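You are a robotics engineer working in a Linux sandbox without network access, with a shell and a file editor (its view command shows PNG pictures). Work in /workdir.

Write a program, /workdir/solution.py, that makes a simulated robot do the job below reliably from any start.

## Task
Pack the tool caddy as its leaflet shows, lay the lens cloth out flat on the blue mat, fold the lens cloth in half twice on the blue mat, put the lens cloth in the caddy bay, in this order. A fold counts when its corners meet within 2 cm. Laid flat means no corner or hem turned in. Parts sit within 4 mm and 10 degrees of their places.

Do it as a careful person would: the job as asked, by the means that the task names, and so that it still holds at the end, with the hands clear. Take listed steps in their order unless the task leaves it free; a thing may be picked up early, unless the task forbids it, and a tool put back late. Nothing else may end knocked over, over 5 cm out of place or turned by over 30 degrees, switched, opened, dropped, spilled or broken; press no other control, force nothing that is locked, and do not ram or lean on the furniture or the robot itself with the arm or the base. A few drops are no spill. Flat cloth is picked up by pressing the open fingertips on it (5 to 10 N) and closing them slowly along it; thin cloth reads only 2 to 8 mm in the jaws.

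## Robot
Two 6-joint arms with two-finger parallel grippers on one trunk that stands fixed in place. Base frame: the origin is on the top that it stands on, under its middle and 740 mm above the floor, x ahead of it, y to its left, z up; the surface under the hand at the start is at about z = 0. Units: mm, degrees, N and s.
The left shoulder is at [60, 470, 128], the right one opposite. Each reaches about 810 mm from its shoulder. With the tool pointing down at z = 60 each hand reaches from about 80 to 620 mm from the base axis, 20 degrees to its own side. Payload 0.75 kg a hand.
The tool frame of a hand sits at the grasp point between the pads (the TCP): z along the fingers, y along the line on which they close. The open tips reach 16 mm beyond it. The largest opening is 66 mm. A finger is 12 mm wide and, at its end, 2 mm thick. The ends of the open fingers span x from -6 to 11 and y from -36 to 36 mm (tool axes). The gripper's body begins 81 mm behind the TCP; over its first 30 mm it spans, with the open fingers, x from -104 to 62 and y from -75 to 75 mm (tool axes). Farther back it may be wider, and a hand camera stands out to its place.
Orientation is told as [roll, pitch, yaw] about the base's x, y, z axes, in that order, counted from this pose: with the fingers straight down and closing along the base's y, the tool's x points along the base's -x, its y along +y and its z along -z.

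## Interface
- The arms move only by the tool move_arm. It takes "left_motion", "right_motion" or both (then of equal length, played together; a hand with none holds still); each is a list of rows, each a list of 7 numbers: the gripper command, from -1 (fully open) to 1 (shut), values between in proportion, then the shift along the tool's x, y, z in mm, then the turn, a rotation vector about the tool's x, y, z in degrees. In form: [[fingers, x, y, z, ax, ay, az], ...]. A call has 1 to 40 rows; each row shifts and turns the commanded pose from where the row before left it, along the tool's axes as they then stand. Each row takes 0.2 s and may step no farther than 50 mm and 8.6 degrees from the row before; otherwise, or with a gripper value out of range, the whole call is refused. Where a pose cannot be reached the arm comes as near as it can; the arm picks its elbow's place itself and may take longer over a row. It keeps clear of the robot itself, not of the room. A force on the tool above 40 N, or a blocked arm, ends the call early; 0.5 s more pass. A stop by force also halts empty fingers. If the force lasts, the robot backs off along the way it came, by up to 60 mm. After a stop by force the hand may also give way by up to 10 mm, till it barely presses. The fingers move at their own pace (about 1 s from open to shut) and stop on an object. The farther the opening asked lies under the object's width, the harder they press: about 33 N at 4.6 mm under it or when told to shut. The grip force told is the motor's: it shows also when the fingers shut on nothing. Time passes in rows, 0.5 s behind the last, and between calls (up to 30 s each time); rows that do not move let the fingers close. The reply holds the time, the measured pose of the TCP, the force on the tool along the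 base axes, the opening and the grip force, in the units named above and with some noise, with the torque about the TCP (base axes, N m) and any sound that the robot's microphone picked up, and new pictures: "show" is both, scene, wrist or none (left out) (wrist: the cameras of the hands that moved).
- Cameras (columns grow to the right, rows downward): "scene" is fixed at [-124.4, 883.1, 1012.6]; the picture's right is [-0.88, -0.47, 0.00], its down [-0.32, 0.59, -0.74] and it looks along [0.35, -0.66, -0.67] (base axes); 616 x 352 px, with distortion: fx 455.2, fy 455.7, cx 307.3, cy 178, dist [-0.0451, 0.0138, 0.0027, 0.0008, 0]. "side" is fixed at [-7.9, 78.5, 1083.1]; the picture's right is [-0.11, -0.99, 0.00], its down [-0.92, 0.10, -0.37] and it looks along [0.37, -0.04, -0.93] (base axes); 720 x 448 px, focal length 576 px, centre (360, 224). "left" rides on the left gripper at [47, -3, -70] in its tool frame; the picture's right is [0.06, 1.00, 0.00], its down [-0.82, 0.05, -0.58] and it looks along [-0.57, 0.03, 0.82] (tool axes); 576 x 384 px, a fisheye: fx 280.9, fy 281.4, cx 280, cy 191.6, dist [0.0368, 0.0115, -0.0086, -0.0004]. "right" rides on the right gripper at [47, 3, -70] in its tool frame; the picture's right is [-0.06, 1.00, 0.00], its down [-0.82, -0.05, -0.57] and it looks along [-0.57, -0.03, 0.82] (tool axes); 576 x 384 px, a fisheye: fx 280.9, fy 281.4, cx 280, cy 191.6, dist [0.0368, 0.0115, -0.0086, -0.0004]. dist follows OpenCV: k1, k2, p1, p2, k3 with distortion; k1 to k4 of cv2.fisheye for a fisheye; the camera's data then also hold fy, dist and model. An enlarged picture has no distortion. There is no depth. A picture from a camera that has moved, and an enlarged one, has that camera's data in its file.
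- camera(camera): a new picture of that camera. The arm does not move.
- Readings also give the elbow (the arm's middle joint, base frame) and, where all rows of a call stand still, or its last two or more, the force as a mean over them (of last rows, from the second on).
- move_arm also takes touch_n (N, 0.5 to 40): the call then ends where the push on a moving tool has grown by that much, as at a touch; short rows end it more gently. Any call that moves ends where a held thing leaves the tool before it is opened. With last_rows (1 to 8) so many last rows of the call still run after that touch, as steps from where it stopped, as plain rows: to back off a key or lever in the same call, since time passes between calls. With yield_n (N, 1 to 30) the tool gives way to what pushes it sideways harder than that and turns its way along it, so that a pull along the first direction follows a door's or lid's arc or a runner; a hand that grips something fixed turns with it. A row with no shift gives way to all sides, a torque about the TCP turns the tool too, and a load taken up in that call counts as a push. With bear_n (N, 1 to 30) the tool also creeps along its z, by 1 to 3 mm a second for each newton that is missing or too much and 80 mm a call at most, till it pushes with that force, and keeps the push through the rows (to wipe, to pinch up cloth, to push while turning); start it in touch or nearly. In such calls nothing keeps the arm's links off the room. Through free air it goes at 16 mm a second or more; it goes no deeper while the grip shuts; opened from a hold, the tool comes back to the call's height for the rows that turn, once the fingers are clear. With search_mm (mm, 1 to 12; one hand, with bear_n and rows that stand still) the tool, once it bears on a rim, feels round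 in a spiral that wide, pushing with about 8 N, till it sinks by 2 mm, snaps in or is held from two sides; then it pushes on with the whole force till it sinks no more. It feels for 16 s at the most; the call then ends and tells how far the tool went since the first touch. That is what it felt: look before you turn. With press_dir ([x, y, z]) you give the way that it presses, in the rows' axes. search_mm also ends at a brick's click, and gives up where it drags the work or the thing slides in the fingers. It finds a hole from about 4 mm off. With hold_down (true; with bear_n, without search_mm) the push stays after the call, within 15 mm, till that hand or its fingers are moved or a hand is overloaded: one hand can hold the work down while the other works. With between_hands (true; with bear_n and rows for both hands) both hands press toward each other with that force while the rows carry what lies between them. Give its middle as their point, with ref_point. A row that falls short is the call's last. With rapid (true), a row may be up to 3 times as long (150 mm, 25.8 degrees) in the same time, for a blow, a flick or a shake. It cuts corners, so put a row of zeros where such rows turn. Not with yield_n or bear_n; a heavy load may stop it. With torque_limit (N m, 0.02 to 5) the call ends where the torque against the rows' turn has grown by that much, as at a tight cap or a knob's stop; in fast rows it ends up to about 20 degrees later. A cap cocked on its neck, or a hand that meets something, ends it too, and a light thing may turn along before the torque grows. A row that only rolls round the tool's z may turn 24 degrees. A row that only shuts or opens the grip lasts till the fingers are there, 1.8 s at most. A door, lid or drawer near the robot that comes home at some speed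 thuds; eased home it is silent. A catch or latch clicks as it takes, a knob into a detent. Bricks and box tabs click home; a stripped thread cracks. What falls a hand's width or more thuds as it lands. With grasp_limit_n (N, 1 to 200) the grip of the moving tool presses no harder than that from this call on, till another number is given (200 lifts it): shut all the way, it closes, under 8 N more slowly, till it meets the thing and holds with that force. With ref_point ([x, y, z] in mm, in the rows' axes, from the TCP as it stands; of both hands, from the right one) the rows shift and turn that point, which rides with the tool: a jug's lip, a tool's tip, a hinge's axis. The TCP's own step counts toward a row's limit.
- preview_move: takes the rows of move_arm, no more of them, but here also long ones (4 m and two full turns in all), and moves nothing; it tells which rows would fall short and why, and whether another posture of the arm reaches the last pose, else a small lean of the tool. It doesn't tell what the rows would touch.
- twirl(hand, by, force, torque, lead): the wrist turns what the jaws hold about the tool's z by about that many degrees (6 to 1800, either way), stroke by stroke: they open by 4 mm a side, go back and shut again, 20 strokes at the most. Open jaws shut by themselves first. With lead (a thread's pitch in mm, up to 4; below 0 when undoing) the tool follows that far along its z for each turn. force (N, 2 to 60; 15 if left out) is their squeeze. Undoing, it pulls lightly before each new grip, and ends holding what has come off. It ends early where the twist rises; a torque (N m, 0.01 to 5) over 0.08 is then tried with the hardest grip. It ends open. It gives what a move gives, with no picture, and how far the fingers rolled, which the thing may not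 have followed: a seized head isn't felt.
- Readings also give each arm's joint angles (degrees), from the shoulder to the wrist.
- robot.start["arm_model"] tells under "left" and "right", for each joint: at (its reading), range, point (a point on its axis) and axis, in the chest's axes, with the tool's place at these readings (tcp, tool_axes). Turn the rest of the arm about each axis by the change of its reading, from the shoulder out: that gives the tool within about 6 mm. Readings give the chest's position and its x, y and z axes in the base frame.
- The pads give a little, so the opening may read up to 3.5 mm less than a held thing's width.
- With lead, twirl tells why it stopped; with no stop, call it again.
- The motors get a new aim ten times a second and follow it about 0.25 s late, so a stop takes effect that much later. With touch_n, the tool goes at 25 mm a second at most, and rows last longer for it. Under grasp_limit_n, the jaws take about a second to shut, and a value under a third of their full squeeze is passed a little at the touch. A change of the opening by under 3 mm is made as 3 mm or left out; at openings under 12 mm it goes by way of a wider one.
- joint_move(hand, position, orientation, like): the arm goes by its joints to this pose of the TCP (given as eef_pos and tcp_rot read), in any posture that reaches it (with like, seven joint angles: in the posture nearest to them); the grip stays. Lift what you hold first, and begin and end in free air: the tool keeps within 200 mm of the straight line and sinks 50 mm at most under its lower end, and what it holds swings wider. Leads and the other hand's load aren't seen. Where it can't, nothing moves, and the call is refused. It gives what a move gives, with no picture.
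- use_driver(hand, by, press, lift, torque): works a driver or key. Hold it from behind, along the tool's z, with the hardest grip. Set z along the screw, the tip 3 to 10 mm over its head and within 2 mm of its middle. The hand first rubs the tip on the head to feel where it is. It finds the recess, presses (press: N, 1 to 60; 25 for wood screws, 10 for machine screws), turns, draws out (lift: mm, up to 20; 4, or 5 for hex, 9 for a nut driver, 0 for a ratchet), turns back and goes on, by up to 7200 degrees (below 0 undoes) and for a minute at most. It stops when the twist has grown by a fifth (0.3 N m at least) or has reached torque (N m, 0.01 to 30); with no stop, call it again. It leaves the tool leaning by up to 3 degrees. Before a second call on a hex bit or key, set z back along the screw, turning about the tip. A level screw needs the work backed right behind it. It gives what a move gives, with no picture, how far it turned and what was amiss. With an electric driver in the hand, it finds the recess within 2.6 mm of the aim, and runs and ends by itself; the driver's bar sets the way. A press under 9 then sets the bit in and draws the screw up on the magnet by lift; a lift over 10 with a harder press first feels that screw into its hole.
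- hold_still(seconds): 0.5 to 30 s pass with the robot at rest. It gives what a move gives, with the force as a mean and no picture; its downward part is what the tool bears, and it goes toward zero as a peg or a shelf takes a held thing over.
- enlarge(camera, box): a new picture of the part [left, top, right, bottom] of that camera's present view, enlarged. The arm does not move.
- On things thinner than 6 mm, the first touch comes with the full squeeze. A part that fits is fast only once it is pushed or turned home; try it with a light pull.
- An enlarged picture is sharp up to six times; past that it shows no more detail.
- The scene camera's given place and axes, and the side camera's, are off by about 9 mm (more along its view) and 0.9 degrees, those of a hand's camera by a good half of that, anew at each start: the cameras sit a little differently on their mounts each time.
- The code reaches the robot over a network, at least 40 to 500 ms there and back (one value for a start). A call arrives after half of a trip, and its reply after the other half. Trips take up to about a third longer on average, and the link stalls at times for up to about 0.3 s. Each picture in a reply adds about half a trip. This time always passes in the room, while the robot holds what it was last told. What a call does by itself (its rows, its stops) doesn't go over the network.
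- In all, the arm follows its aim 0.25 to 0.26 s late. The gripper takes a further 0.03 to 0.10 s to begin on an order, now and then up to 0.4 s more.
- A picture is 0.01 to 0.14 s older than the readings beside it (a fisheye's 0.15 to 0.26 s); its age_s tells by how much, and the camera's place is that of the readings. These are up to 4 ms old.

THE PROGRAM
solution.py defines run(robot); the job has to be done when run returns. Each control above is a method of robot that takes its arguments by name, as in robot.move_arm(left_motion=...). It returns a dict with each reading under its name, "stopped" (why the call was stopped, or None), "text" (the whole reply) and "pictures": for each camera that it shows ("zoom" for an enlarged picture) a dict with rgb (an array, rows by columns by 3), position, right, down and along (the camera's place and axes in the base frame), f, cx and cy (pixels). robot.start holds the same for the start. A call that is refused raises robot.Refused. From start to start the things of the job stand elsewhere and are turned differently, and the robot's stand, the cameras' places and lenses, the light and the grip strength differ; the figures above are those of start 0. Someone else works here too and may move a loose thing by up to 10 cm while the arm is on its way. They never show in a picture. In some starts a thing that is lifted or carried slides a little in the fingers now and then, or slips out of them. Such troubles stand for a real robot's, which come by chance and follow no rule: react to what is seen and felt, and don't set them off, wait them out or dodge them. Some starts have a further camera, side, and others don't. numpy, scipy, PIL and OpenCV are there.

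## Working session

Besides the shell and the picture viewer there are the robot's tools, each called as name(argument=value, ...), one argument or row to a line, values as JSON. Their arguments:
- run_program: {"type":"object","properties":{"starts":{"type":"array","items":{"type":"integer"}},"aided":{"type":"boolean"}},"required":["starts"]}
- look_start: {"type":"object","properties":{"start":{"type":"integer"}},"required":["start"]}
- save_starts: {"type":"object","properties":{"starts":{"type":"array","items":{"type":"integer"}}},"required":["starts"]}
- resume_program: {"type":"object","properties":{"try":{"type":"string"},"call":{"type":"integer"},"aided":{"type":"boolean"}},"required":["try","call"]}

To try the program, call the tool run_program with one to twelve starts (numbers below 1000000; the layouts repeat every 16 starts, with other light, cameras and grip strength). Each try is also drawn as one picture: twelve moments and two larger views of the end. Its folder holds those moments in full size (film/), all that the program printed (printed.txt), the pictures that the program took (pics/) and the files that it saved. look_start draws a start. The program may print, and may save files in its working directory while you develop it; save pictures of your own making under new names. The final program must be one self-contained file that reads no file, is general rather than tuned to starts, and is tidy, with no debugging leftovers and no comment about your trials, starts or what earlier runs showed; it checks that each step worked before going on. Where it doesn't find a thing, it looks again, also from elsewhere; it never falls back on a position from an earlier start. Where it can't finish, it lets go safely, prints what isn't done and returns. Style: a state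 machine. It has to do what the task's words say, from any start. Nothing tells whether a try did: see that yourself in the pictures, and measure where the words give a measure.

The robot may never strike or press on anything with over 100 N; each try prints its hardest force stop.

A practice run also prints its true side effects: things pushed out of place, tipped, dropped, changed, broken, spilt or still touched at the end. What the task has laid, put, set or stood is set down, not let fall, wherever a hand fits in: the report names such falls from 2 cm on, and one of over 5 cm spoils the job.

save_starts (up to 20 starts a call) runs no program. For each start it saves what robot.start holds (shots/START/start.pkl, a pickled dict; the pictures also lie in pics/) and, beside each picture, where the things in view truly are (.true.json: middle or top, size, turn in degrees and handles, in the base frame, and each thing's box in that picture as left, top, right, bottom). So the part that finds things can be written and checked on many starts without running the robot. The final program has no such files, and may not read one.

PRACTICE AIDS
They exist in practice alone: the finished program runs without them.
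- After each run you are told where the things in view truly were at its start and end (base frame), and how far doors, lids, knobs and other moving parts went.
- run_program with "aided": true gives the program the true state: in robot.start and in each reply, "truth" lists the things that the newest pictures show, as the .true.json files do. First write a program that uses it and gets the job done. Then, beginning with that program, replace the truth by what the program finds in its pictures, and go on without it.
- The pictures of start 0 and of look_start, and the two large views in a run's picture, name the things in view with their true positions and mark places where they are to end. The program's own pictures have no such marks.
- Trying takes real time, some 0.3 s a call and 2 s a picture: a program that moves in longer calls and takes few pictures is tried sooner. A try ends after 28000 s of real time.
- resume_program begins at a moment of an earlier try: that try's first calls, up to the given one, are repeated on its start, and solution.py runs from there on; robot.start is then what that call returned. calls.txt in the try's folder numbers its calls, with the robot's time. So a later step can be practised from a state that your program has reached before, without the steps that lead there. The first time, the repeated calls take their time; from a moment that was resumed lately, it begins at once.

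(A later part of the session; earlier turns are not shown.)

```bash
cd /workdir && ls && wc -l src/*.py dev/*.py
```

```text
aik.py
ba.py
ba2.py
ba3.py
build.py
calls.py
crops.py
dev
err.py
fing.py
fingfit.py
fric.py
fric2.py
fric3.py
fric4.py
geo.py
kin.py
lib.py
mont.py
pic.py
pics
runs
shots
solution.py
src
start0
t_cal.py
tmp
  193 src/a_geometry.py
  200 src/b_vision.py
  381 src/c_robot.py
  225 src/d_fixtures.py
   84 src/e_workplace.py
   50 dev/cal1.py
   21 dev/cl1.py
   15 dev/cl2.py
   23 dev/cl3.py
   26 dev/cl4.py
   63 dev/cl5.py
   77 dev/cl6.py
   81 dev/cl7.py
   84 dev/cl8.py
   20 dev/cl9.py
   58 dev/cloth.py
   42 dev/log.py
 1643 total
```

```bash
cd /workdir && cat dev/log.py dev/cloth.py dev/cl8.py dev/cl9.py
```

```text
import pickle, time, base64
class Logged:
    def __init__(self, robot):
        self._robot=robot; self.start=robot.start; self.Refused=robot.Refused; self.calls=[]; self.notes=[]
    def __getattr__(self, name):
        def call(**kw):
            r=getattr(self._robot,name)(**kw)
            slim=dict(r); slim['pictures']={k:{**v,'rgb':int(v['rgb'].sum())} for k,v in r.get('pictures',{}).items()}
            self.calls.append((name,kw,slim))
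            if r.get('stopped'): print('  call',len(self.calls),name,'stopped:',r['stopped'][8:75])
            return r
        return call
    def note(self,*a): self.notes.append((len(self.calls),)+a)
    def save(self):
        pickle.dump((dict(self.start),self.calls,self.notes),open('log.pkl','wb'))
def snapshot(body):
    return dict(cal=body.calibration.__dict__, arms={a.side:(a.aim,a.grip,a.friction.__dict__) for a in (body.left,body.right)})
def restore(robot,snap):
    body=Workplace.__new__(Workplace); body.robot=robot; body.reply=robot.start
    body.calibration=Calibration.__new__(Calibration); body.calibration.__dict__.update(snap['cal'])
    body.left,body.right=(Arm(robot,body.calibration,s) for s in ('left','right'))
    for a in (body.left,body.right):
        a.aim,a.grip,f=snap['arms'][a.side]; a.friction.__dict__.update(f); a.lost=False
    body.locator=Locator(body.calibration)
    return body
def snap(body,tag=''):
    body.robot.note('snap',pickle.dumps(snapshot(body))); pass
def begin(robot):
    if 'SNAP' in globals(): return restore(robot,pickle.loads(base64.b64decode(SNAP)))
    w=Workplace(robot); w.get_ready(); snap(w); return w
def shot(w,box=None,cam='side'):
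    r=w.robot.enlarge(camera=cam,box=box) if box else w.robot.camera(camera=cam)
    c=truth(r,'lens cloth')
    if c: print(' [%d]'%len(w.robot.calls),' '.join('%d,%d,%d'%tuple(p) for p in c[0]['own_corners']),c[0]['lies_open'],int(c[0]['top_z']))
    return c[0] if c else None
def truth(reply,name):
    return [t for t in (reply.get('truth') or []) if t['name']==name]
def run(robot):
    np.set_printoptions(suppress=True,precision=2,linewidth=200)
    robot=Logged(robot)
    try: trial(robot)
    finally: robot.save()
def tips(point,yaw,lean=(0,0)):
    P=hand_pose(point,yaw,lean)@frame(-TIP)
    return raised(P,5*abs(P[2,0]))
def reach_tips(arm,point,yaw,least=0,way=None,most=66,avoid=(),width=0):
    way=unit(np.subtract(point,arm.shoulder)[:2]) if way is None else np.array(way,float)[:2]
    for a in np.arange(least,most+1,2.0):
        P=tips(point,yaw,way*a)
        if arm.reaches(P) and w_reach(arm,P)<588 and min(clearance(hand_points(raised(P,h),width),avoid) for h in (0,30,60))>10: return P
    print('  !! unreachable',arm.side,point); return P
def w_reach(arm,P): return np.linalg.norm(P[:3,3]-200*P[:3,2]-arm.shoulder)
def together(w,goals,pace=15,**k):
    paths={a:[] for a in goals}; last={a:a.pose for a in goals}
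    for i in range(len(next(iter(goals.values())))):
        n=max(len(a.line(last[a],g[i],pace)) for a,g in goals.items())
        for a,g in goals.items():
            paths[a]+=a.line(last[a],g[i],pace,count=n); last[a]=g[i]
    if len(goals)==2:
        gap=min(clearance(hand_points(p,w.left.opening),hand_solids(q,w.right.opening)) for p,q in zip(paths[w.left],paths[w.right]))
        if gap<12: print('  !! hand gap',round(gap))
    return w.follow(paths,**k)
def press(w,goals,depth=None):
    if depth is None:
        depth={a:4/a.stiffness for a in goals}
        if not together(w,{a:[raised(P,5)] for a,P in goals.items()},pace=10): return None
    for k in range(5):
        if not w.follow({a:[raised(P,-depth[a])] for a,P in goals.items()},free=False): return None
        todo=[a for a in goals if not 8<a.force[2]<22]
        if not todo: break
        for a in todo: depth[a]+=np.clip((12-a.force[2])/a.stiffness,-4,4)
    return depth
def grip(w,arms,width,rows=3,**k):
    g=1-2*width/66
    return w.play({a:[a.aim]*(rows+2*(width==0)) for a in arms},grips={a:np.linspace(a.grip,g,rows+1)[1:] for a in arms},**k)
def pinch(w,goals,rows=2):
    depth=press(w,goals)
    if depth is None: return False
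    if not grip(w,list(goals),0,rows):
        press(w,goals,depth); grip(w,list(goals),0,1)
    together(w,{a:[raised(P,12)] for a,P in goals.items()},pace=8,look=True)
    print('  holds',*[(a.side[0],a.opening) for a in goals]); return all(a.opening>0.7 for a in goals)
MATBOX=[170,140,430,370]
def own(w,c,maty=190):
    return apply(w.mat@inverse(upright(370,maty)),np.array(c['own_corners']))
def flat(p,z): return np.array([p[0],p[1],z],float)
def seer(w):
    maty=round((w.mat[1,3]-40)/50)*50+40
    def see(say=True):
        r=w.robot.enlarge(camera='side',box=[150,100,520,380]); c=truth(r,'lens cloth')[0]; C=own(w,c,maty)
        if say: print(' [%d]'%len(w.robot.calls),' '.join('%d,%d,%d'%tuple(p) for p in C),c['lies_open'],int(c['top_z']))
        return C,c['lies_open']
    return see
def scrape_pose(edge,inward,W,outside,roll,yaw,lean=0,floor=2.0):
    """outer fingertip on the floor, `outside` beyond the edge; lean about the closing line"""
    ahead=about_z(yaw)[:,0]
    Rm=turn(np.cross(inward,UP)*roll)@hand_pose((0,0,0),yaw,ahead[:2]*lean)[:3,:3]
    sgn=-np.sign(Rm[:,1]@inward)
    tip=flat(edge-inward*outside,floor+5*abs(Rm[2,0]))
    return frame(tip-Rm@(TIP+(0,sgn*W/2,0)),Rm)
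def trial(robot):
    w=begin(robot); R,L=w.right,w.left; m=w.mat[:3,3]
    T=truth(robot.start,'lens cloth')[0]; C=np.array(T['own_corners'])
    maty=round((m[1]-40)/50)*50+40
    var={-391:0,-535:1,-484:2,-491:3,-413:4,-441:5}[int(C[0][1])]; FLAP=5; ROWS=2+3*(var%2); print('variant',var,maty)
    def see(say=True):
        r=w.robot.enlarge(camera='side',box=[150,120,510,380]); c=truth(r,'lens cloth')[0]; C=own(w,c,maty)
        if say: print(' [%d]'%len(w.robot.calls),'sides',[int(np.linalg.norm((C[k]-C[k-1])[:2])) for k in range(4)],'z',[int(p[2]) for p in c['own_corners']],c['lies_open'],int(c['top_z']))
        return C,c['lies_open']
    def overview():
        together(w,{R:[tips((260,m[1]-330,200),20)],L:[gaze(m-(20,20,0),370,-60,-25,slant=40)]},pace=45,look=True); w.park(L); return see()
    C=apply(w.caddy@inverse(upright(392,maty-280)),C)
    end=(C[2]+C[3])/2; along=unit((C[0]+C[1])/2-end); spot=end+16*along; spot[2]=1; yaw=heading(-along)
    P=tips(spot,yaw); w.travel(R,raised(P,50),look=True); pinch(w,{R:P},3)
    w.move(R,raised(P,30),tips(spot+(-90,0,150),yaw),reach_tips(R,(330,-350,350),yaw,20),pace=30)
    hd=-15 if maty>150 else -5; d=about_z(hd)[:,0]; wide=np.array([245,m[1]-(55 if maty>150 else 35),0])
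    def at(s,z): return reach_tips(R,wide+s*d+z*UP,hd)
    w.move(R,at(-60,340),swing=True,pace=35)
    w.move(R,*[at(s,z) for s,z in [(-60,245),(-10,210),(60,155),(140,80),(200,30),(222,12)]],pace=25); grip(w,[R],50,1)
    w.move(R,R.pose@frame((0,0,-80)),pace=25)
    C,op=overview(); snap(w)
    def corner_pose(arm,corner,nxt,W,least=12,avoid=()):
        sd=unit((nxt-corner)*(1,1,0)); hd=np.cross(UP,sd)*(1 if arm is R else -1)
        return reach_tips(arm,flat(corner+sd*(W/2+FLAP)+hd*11,2.8),heading(hd),least,hd,40,avoid,W)
    def grab(corners,W,avoid=()):
        for attempt in range(3):
            goals={a:corner_pose(a,C[c],C[n],W,12,avoid) for a,(c,n) in corners.items()}
            for a in goals: a.set_opening(W)
            together(w,{a:[raised(a.pose,max(0,60-a.pose[2,3])),raised(P,60),raised(P,30)] for a,P in goals.items()},pace=35,look=True)
            pinch(w,goals,ROWS); corners={a:v for a,v in corners.items() if a.opening<0.8}
            if not corners: return True
            C[:]=see(False)[0]; W+=8
    def hem(C):
        i=int(np.argmin([C[k][0]+C[(k+1)%4][0] for k in range(4)])); a,b=i,(i+1)%4; na,nb=(i-1)%4,(i+2)%4
        return (a,na,b,nb) if C[a][1]>C[b][1] else (b,nb,a,na)
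    def pair(pr,pl,least=12): return reach_tips(R,pr,90,least,(0,1),40),reach_tips(L,pl,-90,least,(0,-1))
    def both(prs,pls,**k):
        ps=[pair(a,b) for a,b in zip(prs,pls)]; return together(w,{R:[p[0] for p in ps],L:[p[1] for p in ps]},**k)
    def let_go(arms,way,mode,base):
        def at(a,s,z): return reach_tips(a,flat(a.tip+way*s,z),yaw_of(a.pose@frame(rotation=POINTING_DOWN)),np.degrees(np.arccos(-a.pose[2,2])),unit(a.pose[:2,2]),40)
        grip(w,arms,66 if mode==0 else 50,1,look=True)
        if mode: together(w,{a:[at(a,0,base+(1.5,4)[mode-1]),at(a,50,base+(1.5,4)[mode-1])] for a in arms},pace=10,look=True)
        together(w,{a:[raised(a.pose,20),a.pose@frame((0,0,-80))] for a in arms},pace=25)
    for it in range(4):
        W,mode=[(24,0),(32,1),(24,2),(32,0),(24,1),(32,2)][(var+it)%6]; print('LAY',W,mode)
        l,ln,r,rn=hem(C)
        if it==0 or op<0.7:
            if not grab({L:(l,ln)},W): return
            pivot=C[ln]; t0=L.tip; y0=yaw_of(L.pose@frame(rotation=POINTING_DOWN))
            w.move(L,*[tips(flat(pivot+about_z(-a)@(t0-pivot),8),y0-a*0.8,about_z(y0-a*0.8)[:2,0]*(12+a/4)) for a in np.linspace(0,58*(it==0),6)],pace=14,look=True); C,_=see(False)
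            if not grab({R:(r,rn)},W,L.solids): return
        elif not grab({L:(l,ln),R:(r,rn)},W): return
        yr=m[1]-140+11+(10 if maty<150 else 0); yl=yr+221; far=m[0]-140+240-W-FLAP
        together(w,{L:[raised(L.pose,40)],R:[raised(R.pose,40)]},pace=20)
        pts=[(240,150),(190,255),(145,250)]
        both([(x,yr,z) for x,z in pts],[(x,yl-5*(z<200),z) for x,z in pts],pace=28); print('  hang',(L.tip-R.tip).round(),L.force[1],R.force[1],L.opening,R.opening)
        if min(L.opening,R.opening)<0.5: print('LOST')
        pts=[(195,205),(285,140),(365,70),(far-25,28),(far,18 if mode==0 else 10)]
        both([(x,yr,z) for x,z in pts],[(x,yl,z) for x,z in pts],pace=22); let_go([R,L],np.array([1.,0,0]),mode,3)
        C,op=overview(); snap(w)
        if it>=2 and op>0.93: break
    W,mode=[(24,0),(32,1),(24,2),(32,0),(24,1),(32,2)][var]; print('FOLD',W,mode)
    l,ln,r,rn=hem(C)
    if not grab({L:(l,ln),R:(r,rn)},W): return
    def arc(start,goal,end):
        span_=np.linalg.norm((goal-start)[:2])
        return [flat(start+(goal-start)*s,h*span_+z) for s,h,z in [(.12,.16,10),(.35,.36,8),(.5,.42,8),(.65,.34,8),(.88,.12,end),(1,0,end)]]
    goal={a:C[n]+unit(C[c]-C[n])*(W+FLAP-2)+unit(C[o]-C[n])*11 for a,c,n,o in ((L,l,ln,rn),(R,r,rn,ln))}
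    end=18 if mode==0 else 11
    both(arc(R.tip,goal[R],end),arc(L.tip,goal[L],end),pace=18); let_go([R,L],np.array([1.,0,0]),mode,4.5)
    C,op=overview(); snap(w); print('FOLD1',(C[l]-C[ln]).round(),(C[r]-C[rn]).round())
    sd=unit((C[rn]-C[ln])*(1,1,0)); back=np.cross(sd,UP); W2=W+8
    P=tips(flat(C[ln]+back*50+sd*(W2/2+FLAP+3),4),heading(-back)); L.set_opening(W2)
    w.travel(L,raised(P,35),look=True,height=90); pinch(w,{L:P},ROWS)
    w.move(L,*[reach_tips(L,p,heading(-back)) for p in arc(L.tip,C[rn]+back*50-sd*(W2+FLAP),end+5)],pace=18); see(False)
    let_go([L],sd,mode,8)
    C,op=overview(); snap(w); print('FOLD2',[(C[k]-C[rn]).round() for k in (r,l,ln)])
    free=C[rn]; spot=flat(free+back*(116-28)-sd*(116-28),5); bearing=heading(spot-R.shoulder)
    P=reach_tips(R,spot,bearing); R.set_opening(40); w.travel(R,raised(P,35),look=True); pinch(w,{R:P},ROWS); 
    bay=apply(w.caddy,(90,0,0)); tail=bay+(55,-55,0); way=unit((-1,1,0)); length=np.linalg.norm((spot-free)[:2])
    w.move(R,*[reach_tips(R,flat(spot-way*s,z),bearing,20) for s,z in ((20,60),(80,130),(120,185))],pace=20); w.robot.enlarge(camera='scene',box=[200,60,480,300])
    w.move(R,*[reach_tips(R,flat(tail+way*s,z),bearing) for s,z in ((-5,185),(-5,length+20),(45,90),(length-25,40),(length,18))],pace=20)
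    grip(w,[R],40,1,look=True); w.move(R,raised(R.pose,90),look=True); w.park(R)
    C,op=see(); print('BAY',(C-bay).round().tolist())
def trial(robot):
    w=begin(robot); R,L=w.right,w.left; m=w.mat[:3,3]; see=seer(w)
    C,_=see(); far=C[:,0].mean(); left=np.sort(C[:,1])[2:].mean()
    tests=[((far,left-15),(-1,0,0),50,10,4,0,2,{}),((far,left-75),(-1,0,0),40,10,8,0,2,{}),((far,left-135),(-1,0,0),44,-10,0,0,8,dict(grasp_limit_n=6)),
           ((far,left-15),(-1,0,0),50,10,4,30,2,{}),((far-55,left),(0,-1,0),56,10,4,0,2,{})]
    for k,(edge,inward,W,out,roll,lean,rows,opt) in enumerate(tests):
        inward=np.array(inward,float); yaw=-90 if inward[0] else 0
        P=scrape_pose(flat(edge,0),inward,W,out,roll,yaw,lean,2 if out>0 else 4); L.set_opening(W)
        w.travel(L,raised(P,30),look=True,height=70); press(w,{L:P}); w.wait(L,look=True); grip(w,[L],0,rows,look=True,**opt); o=L.opening
        if opt: w.wait(L,2,grasp_limit_n=200)
        w.move(L,moved(P,(0,0,25)),pace=8,look=True); print('TEST',k,o,L.opening); see()
        if k<4:
            w.move(L,moved(P,-inward*22+6*UP),pace=8); grip(w,[L],30,1); w.move(L,moved(P,-inward*30+70*UP),look=True)
    def arc(start,goal,end):
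        span_=np.linalg.norm((goal-start)[:2])
        return [flat(start+(goal-start)*s,h*span_+z) for s,h,z in [(.12,.12,15),(.35,.2,15),(.5,.2,15),(.65,.18,15),(.88,.06,end),(1,0,end)]]
    goal=np.array([far-55,np.sort(C[:,1])[:2].mean()+42,0])
    path=[reach_tips(L,p,0) for p in arc(L.tip,goal,16)]
    w.move(L,*path[:3],pace=15,look=True); see(); w.move(L,*path[3:],pace=15,look=True)
    grip(w,[L],56,1,look=True); w.move(L,reach_tips(L,flat(goal,11),0),reach_tips(L,flat(goal-(0,60,0),11),0),pace=10); w.move(L,L.pose@frame((0,0,-80))); w.park(L); see()
```

```bash
cd /workdir && cat src/a_geometry.py src/b_vision.py
```

```text
"""Packs the tool caddy, lays out and folds the lens cloth, and puts it in the caddy bay.

Lengths are in mm and angles in degrees. A pose is a 4 x 4 matrix, in the base frame unless
its name says otherwise.
"""

import copy
import itertools
from dataclasses import dataclass

import cv2
import numpy as np
from scipy.spatial import ConvexHull
from scipy.spatial.transform import Rotation


class Failed(Exception):
    """A step cannot be finished."""


# ---------------------------------------------------------------- geometry

UP = np.array([0.0, 0.0, 1.0])
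POINTING_DOWN = np.diag([-1.0, 1.0, -1.0])


def turn(vector):
    """Rotation matrix of a rotation vector."""
    return cv2.Rodrigues(np.radians(np.asarray(vector, float)))[0]


def turn_vector(matrix):
    """Rotation vector of a rotation matrix or of a pose."""
    return Rotation.from_matrix(matrix[:3, :3]).as_rotvec(degrees=True)


def about_y(angle):
    c, s = np.cos(np.radians(angle)), np.sin(np.radians(angle))
    return np.array([[c, 0.0, s], [0.0, 1.0, 0.0], [-s, 0.0, c]])


def about_z(angle):
    c, s = np.cos(np.radians(angle)), np.sin(np.radians(angle))
    return np.array([[c, -s, 0.0], [s, c, 0.0], [0.0, 0.0, 1.0]])


def frame(position=(0, 0, 0), rotation=None):
    pose = np.eye(4)
    pose[:3, 3] = position
    if rotation is not None:
        pose[:3, :3] = rotation
    return pose


def upright(x, y, yaw=0.0, z=0.0):
    return frame((x, y, z), about_z(yaw))


def inverse(pose):
    return frame(-pose[:3, :3].T @ pose[:3, 3], pose[:3, :3].T)


def apply(pose, points):
    return np.asarray(points, float) @ pose[:3, :3].T + pose[:3, 3]


def step(six):
    """Pose of a shift and a rotation vector."""
    return frame(six[:3], turn(six[3:]))


def step_between(start, end):
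    """Shift and rotation vector, in the axes of start, that lead to end."""
    change = inverse(start) @ end
    return np.r_[change[:3, 3], turn_vector(change)]


def moved(pose, shift):
    return frame(pose[:3, 3] + shift, pose[:3, :3])


def raised(pose, height):
    return moved(pose, height * UP)


def unit(vectors):
    vectors = np.asarray(vectors, float)
    return vectors / np.maximum(np.linalg.norm(vectors, axis=-1, keepdims=True), 1e-9)


def heading(vector):
    return np.degrees(np.arctan2(vector[1], vector[0]))


def yaw_of(pose):
    return heading(pose[:3, 0])


def tilt_of(pose):
    return np.degrees(np.arccos(np.clip(pose[2, 2], -1, 1)))


def wrap(angle, period=360.0):
    return (angle + period / 2) % period - period / 2


def grid(*axes):
    """All combinations of the given values, one to a row."""
    return np.stack(np.meshgrid(*axes, indexing="ij"), -1).reshape(-1, len(axes)).astype(float)


def span(reach, spacing):
    """Evenly spaced values from -reach to reach, zero among them."""
    count = int(round(reach / spacing))
    return np.arange(-count, count + 1) * float(spacing)


def hand_pose(position, yaw, lean=(0.0, 0.0)):
    """Tool pose with the fingers down, turned by yaw, then leaning toward the vector lean."""
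    return frame(position, turn((lean[1], -lean[0], 0)) @ about_z(yaw) @ POINTING_DOWN)


class Solid:
    """A convex body: its face planes, and points along its edges."""

    def __init__(self, corners, spacing=2.5):
        hull = ConvexHull(np.asarray(corners, float))
        self.corners = hull.points[hull.vertices]
        self.planes = np.unique(hull.equations.round(6), axis=0)
        normals = hull.equations[:, :3]
        samples = []
        for face, neighbours in enumerate(hull.neighbors):
            for slot, other in enumerate(neighbours):
                if other < face or normals[face] @ normals[other] > 0.9999:
                    continue
                a, b = hull.points[np.delete(hull.simplices[face], slot)]
                count = max(1, int(np.linalg.norm(b - a) / spacing))
                for share in (np.arange(count) + 0.5) / count:
                    samples.append((a + share * (b - a), unit(b - a), normals[face], normals[other]))
        self.points, self.tangents, self.normals_a, self.normals_b = np.swapaxes(samples, 0, 1)
        self.creases = (self.normals_a * self.normals_b).sum(1) < 0.5

    def placed(self, pose):
        """The same body, carried from its own axes to a pose."""
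        other, rotation = copy.copy(self), pose[:3, :3]
        other.corners, other.points = apply(pose, self.corners), apply(pose, self.points)
        other.tangents, other.normals_a, other.normals_b = (
            vectors @ rotation.T for vectors in (self.tangents, self.normals_a, self.normals_b))
        normals = self.planes[:, :3] @ rotation.T
        other.planes = np.c_[normals, self.planes[:, 3] - normals @ pose[:3, 3]]
        return other

    def edges(self, eye):
        """Points and tangents of the outline and of the creases that face the eye."""
        sight = unit(eye - self.points)
        a, b = (sight * self.normals_a).sum(1), (sight * self.normals_b).sum(1)
        seen = (a * b < 0) | (self.creases & (np.minimum(a, b) > 0.1))
        return self.points[seen], self.tangents[seen]

    def entry(self, eye, points, margin=0.0):
        """Share of the way from the eye to each point at which the body is met, or inf."""
        depth = self.planes[:, :3] @ eye + self.planes[:, 3] - margin
        rate = (points - eye) @ self.planes[:, :3].T
        share = -depth / np.where(np.abs(rate) < 1e-9, 1e-9, rate)
        first = np.where(rate <= -1e-9, share, 0.0).max(1)
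        last = np.where(rate > -1e-9, share, np.inf).min(1)
        return np.where(first < last, first, np.inf)

    def hides(self, eye, points, margin=0.0):
        return self.entry(eye, points, margin) < 1

    def distance(self, points):
        """Distance of points from the body, never overstated; below zero inside."""
        return (points @ self.planes[:, :3].T + self.planes[:, 3]).max(1)


def ring(radius, height, sides=36):
    angles = np.radians((np.arange(sides) + 0.5) * 360 / sides)
    return np.c_[radius * np.cos(angles), radius * np.sin(angles), np.full(sides, height)]


def drum(*levels):
    """Round body through the given (radius, height) levels."""
    return Solid(np.vstack([ring(radius, height) for radius, height in levels]))


def block(xs, ys, zs, spacing=2.5):
    return Solid(grid(xs, ys, zs), spacing)


def clearance(points, solids):
    """Least distance between any of the points and any of the solids."""
    return min((solid.distance(points).min() for solid in solids), default=np.inf)


# ---------------------------------------------------------------- pictures

HUES = {"red": (338, 369), "orange": (9, 34), "yellow": (37, 68), "green": (90, 178),
        "blue": (195, 243), "purple": (250, 300)}


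def sample(image, pixels):
    """Bilinear values of an image at an array of (column, row) places."""
    pixels = np.asarray(pixels, np.float32)
    flat = pixels.reshape(-1, 2)
    width = 1024
    flat = np.vstack([flat, np.zeros((width - len(flat) % width, 2), np.float32)])
    values = cv2.remap(image, flat.reshape(-1, width, 2), None, cv2.INTER_LINEAR,
                       borderMode=cv2.BORDER_REPLICATE)
    values = values.reshape((-1,) + image.shape[2:])[:pixels.size // 2]
    return values.reshape(pixels.shape[:-1] + image.shape[2:])


def ramp(values, low, high):
    return np.clip((values - low) / (high - low), 0, 1).astype(np.float32)


class Picture:
    """A hand camera's picture with the hand's state when it was taken."""

    def __init__(self, data, side, joints, opening, tool, camera):
        self.side, self.joints, self.opening = side, joints, opening
        self.tool, self.camera = tool, camera
        self.focal = np.array([data["f"], data.get("fy", data["f"])])
        self.centre = np.array([data["cx"], data["cy"]])
        self.bend = np.r_[np.asarray(data["dist"], float)[3::-1], 1.0]
        self.size = np.array(data["rgb"].shape[1::-1])
        self.rgb = self._balanced(cv2.GaussianBlur(data["rgb"].astype(np.float32), (0, 0), 0.7))
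        self.contrast = 16 * np.sqrt(self.rgb)
        self.hue, self.saturation, self.value = cv2.split(cv2.cvtColor(self.rgb, cv2.COLOR_RGB2HSV))

    @staticmethod
    def _balanced(rgb):
        """Takes out the colour cast, so that the grey top comes out grey."""
        pixels = rgb[::4, ::4].reshape(-1, 3) + 1
        pixels = pixels[(pixels.min(1) > 45) & (pixels.max(1) < 240)]
        gain = np.ones(3, np.float32)
        for limit in (0.3, 0.15):
            shown = pixels * gain
            grey = pixels[shown.min(1) > (1 - limit) * shown.max(1)]
            if len(grey) > 200:
                gain = 1 / np.median(grey / grey.mean(1, keepdims=True), axis=0)
        return rgb * gain

    def colour(self, name):
        """How surely each pixel has the named colour, from 0 to 1."""
        low, high = HUES[name]
        inside = (high - low) / 2 - np.abs(wrap(self.hue - (low + high) / 2))
        return ramp(inside, -2, 2) * ramp(self.saturation, 0.18, 0.32) * ramp(self.value, 18, 34)

    def pixels(self, local):
        """Pixels of points given in the camera's axes."""
        radius = np.hypot(local[..., 0], local[..., 1]) + 1e-9
        angle = np.minimum(np.arctan2(radius, local[..., 2]), 1.5)
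        stretch = angle * np.polyval(self.bend, angle ** 2) / radius
        return local[..., :2] * stretch[..., None] * self.focal + self.centre

    def project(self, points):
        return self.pixels(apply(inverse(self.camera), points))

    def on_plane(self, pixels, height):
        """Places at the given height that the pixels show."""
        offset = (np.asarray(pixels, float) - self.centre) / self.focal
        radius = np.linalg.norm(offset, axis=-1, keepdims=True) + 1e-9
        angle = radius.copy()
        for _ in range(4):
            angle = radius / np.polyval(self.bend, angle ** 2)
        rays = np.concatenate([offset / radius * np.sin(angle), np.cos(angle)], -1)
        rays = rays @ self.camera[:3, :3].T
        eye = self.camera[:3, 3]
        return eye + rays * (height - eye[2]) / np.minimum(rays[..., 2:], -0.05)

    def within(self, pixels, border=4):
        inside = (pixels > border).all(-1) & (pixels < self.size - 1 - border).all(-1)
        return inside & (np.linalg.norm((pixels - self.centre) / self.focal, axis=-1) < 1.08)

    def shows(self, points, margin=2.5):
        """Whether points are in the picture and not behind the hand's own fingers."""
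        points = np.asarray(points, float)
        seen = self.within(self.project(points))
        to_tool = inverse(self.tool)
        eye, local = apply(to_tool, self.camera[:3, 3]), apply(to_tool, points[seen])
        free = np.ones(len(local), bool)
        for sign in (-1, 1):
            flip, shift = np.array([1, sign, 1]), np.array([0, self.opening / 2, 0])
            for solid in FINGER:
                free &= ~solid.hides(eye * flip - shift, local * flip - shift, margin)
        seen[seen] = free
        return seen

    def find_edges(self, pixels, normals, reach):
        """Distance along each normal to the likeliest edge within reach, and its strength."""
        offsets = span(reach + 1.5, 0.5)
        line = pixels[:, None] + offsets[:, None] * normals[:, None]
        along = 1.2 * normals[:, None, ::-1] * (-1, 1)
        profile = sum(sample(self.contrast, line + k * along) for k in (-1, 0, 1)) / 3
        slope = np.linalg.norm(profile[:, 4:] - profile[:, :-4], axis=2)
        before, here, after = slope[:, :-2], slope[:, 1:-1], slope[:, 2:]
        offsets = offsets[3:-3]
        merit = np.sqrt(here) * np.exp(-0.5 * (offsets / (0.7 * reach)) ** 2)
        merit *= (here > before) & (here >= after)
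        pick = np.arange(len(pixels)), merit.argmax(1)
        curve = np.minimum(before[pick] - 2 * here[pick] + after[pick], -1e-6)
        fine = np.clip(0.25 * (before[pick] - after[pick]) / curve, -0.25, 0.25)
        return offsets[pick[1]] + fine, here[pick] * (merit[pick] > 0)


@dataclass
class Fit:
    pose: np.ndarray        # of the thing, with the camera where it is believed to be
    change: np.ndarray      # from the expected pose, in the thing's own axes
    spread: np.ndarray      # covariance of that change
    matches: int            # edge points that lie on the model
    share: float            # their share of the points that were in view


def fit_edges(picture, edges, expected, spread, start=None, reaches=(6, 4, 3, 2, 2), masked=None):
    """Aligns a model with the edges in a picture, near the pose that is expected.

    edges(eye) gives the model's visible points and tangents in its own axes; masked(points)
    tells which base-frame points cannot be seen.
    """
    change = np.zeros(6) if start is None else step_between(expected, start)
    prior = np.linalg.inv(spread)
    to_camera = inverse(picture.camera) @ expected
    information, matches, share = prior, 0, 0.0
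    for reach in reaches:
        local = to_camera @ step(change)
        points, tangents = edges(inverse(local)[:3, 3])
        pixels = picture.pixels(apply(local, points))
        seen = picture.within(pixels, reach + 2)
        if masked:
            seen &= ~masked(apply(picture.camera @ local, points))
        if seen.sum() < 8:
            break
        points, pixels = points[seen], pixels[seen]
        along = picture.pixels(apply(local, points + 0.2 * tangents[seen])) - pixels
        normals = unit(along[:, ::-1] * (-1, 1))
        offsets, strength = picture.find_edges(pixels, normals, reach)
        found = pixels + offsets[:, None] * normals
        trust = ramp(strength, 4, 14)

        def misfit(six):
            return ((picture.pixels(apply(to_camera @ step(six), points)) - found) * normals).sum(1)

        errors = misfit(change)
        slopes = np.stack([(misfit(change + 0.01 * axis) - errors) / 0.01 for axis in np.eye(6)], 1)
        for scale in (reach / 2, reach / 3, reach / 4, reach / 5):
            weights = trust / (1 + (errors / scale) ** 2) / max(1.0, reach / 2.5) ** 2
            information = prior + slopes.T @ (slopes * weights[:, None])
            update = -np.linalg.solve(information, slopes.T @ (weights * errors) + prior @ change)
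            change, errors = change + update, errors + slopes @ update
        matches = int(((np.abs(errors) < 0.8) & (trust > 0.3)).sum())
        share = matches / len(errors)
    return Fit(expected @ step(change), change, np.linalg.inv(information), matches, share)


def best_pose(picture, poses, marks):
    """The pose under which marked points best cover their maps, and its mean score.

    marks is a list of (points in the thing's axes, map of the picture, weight).
    """
    local = inverse(picture.camera) @ np.asarray(poses)
    total = np.zeros(len(local))
    for points, image, weight in marks:
        if len(points):
            seen = points @ np.swapaxes(local[:, :3, :3], 1, 2) + local[:, None, :3, 3]
            total += weight * sample(image, picture.pixels(seen)).mean(1)
    best = int(total.argmax())
    return poses[best], total[best] / sum(max(weight, 0) for _, _, weight in marks)


def steps(sixes):
    """Poses of many shifts and rotation vectors."""
    poses = np.tile(np.eye(4), (len(sixes), 1, 1))
    poses[:, :3, :3] = Rotation.from_rotvec(sixes[:, 3:], degrees=True).as_matrix()
    poses[:, :3, 3] = sixes[:, :3]
    return poses


def search(picture, pose, spread, marks, count=1500, rounds=4):
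    """Looks round a pose, as far as its covariance allows, for the best cover of the marks."""
    draws = np.random.default_rng(0).standard_normal((rounds, count, 6))
    draws[:, 0] = 0
    root = np.linalg.cholesky(spread)
    score = 0.0
    for number, draw in enumerate(draws):
        pose, score = best_pose(picture, pose @ steps(draw @ root.T * 0.45 ** number), marks)
    return pose, score


def blurred(image, pixels):
    return cv2.GaussianBlur(image, (0, 0), pixels)
```

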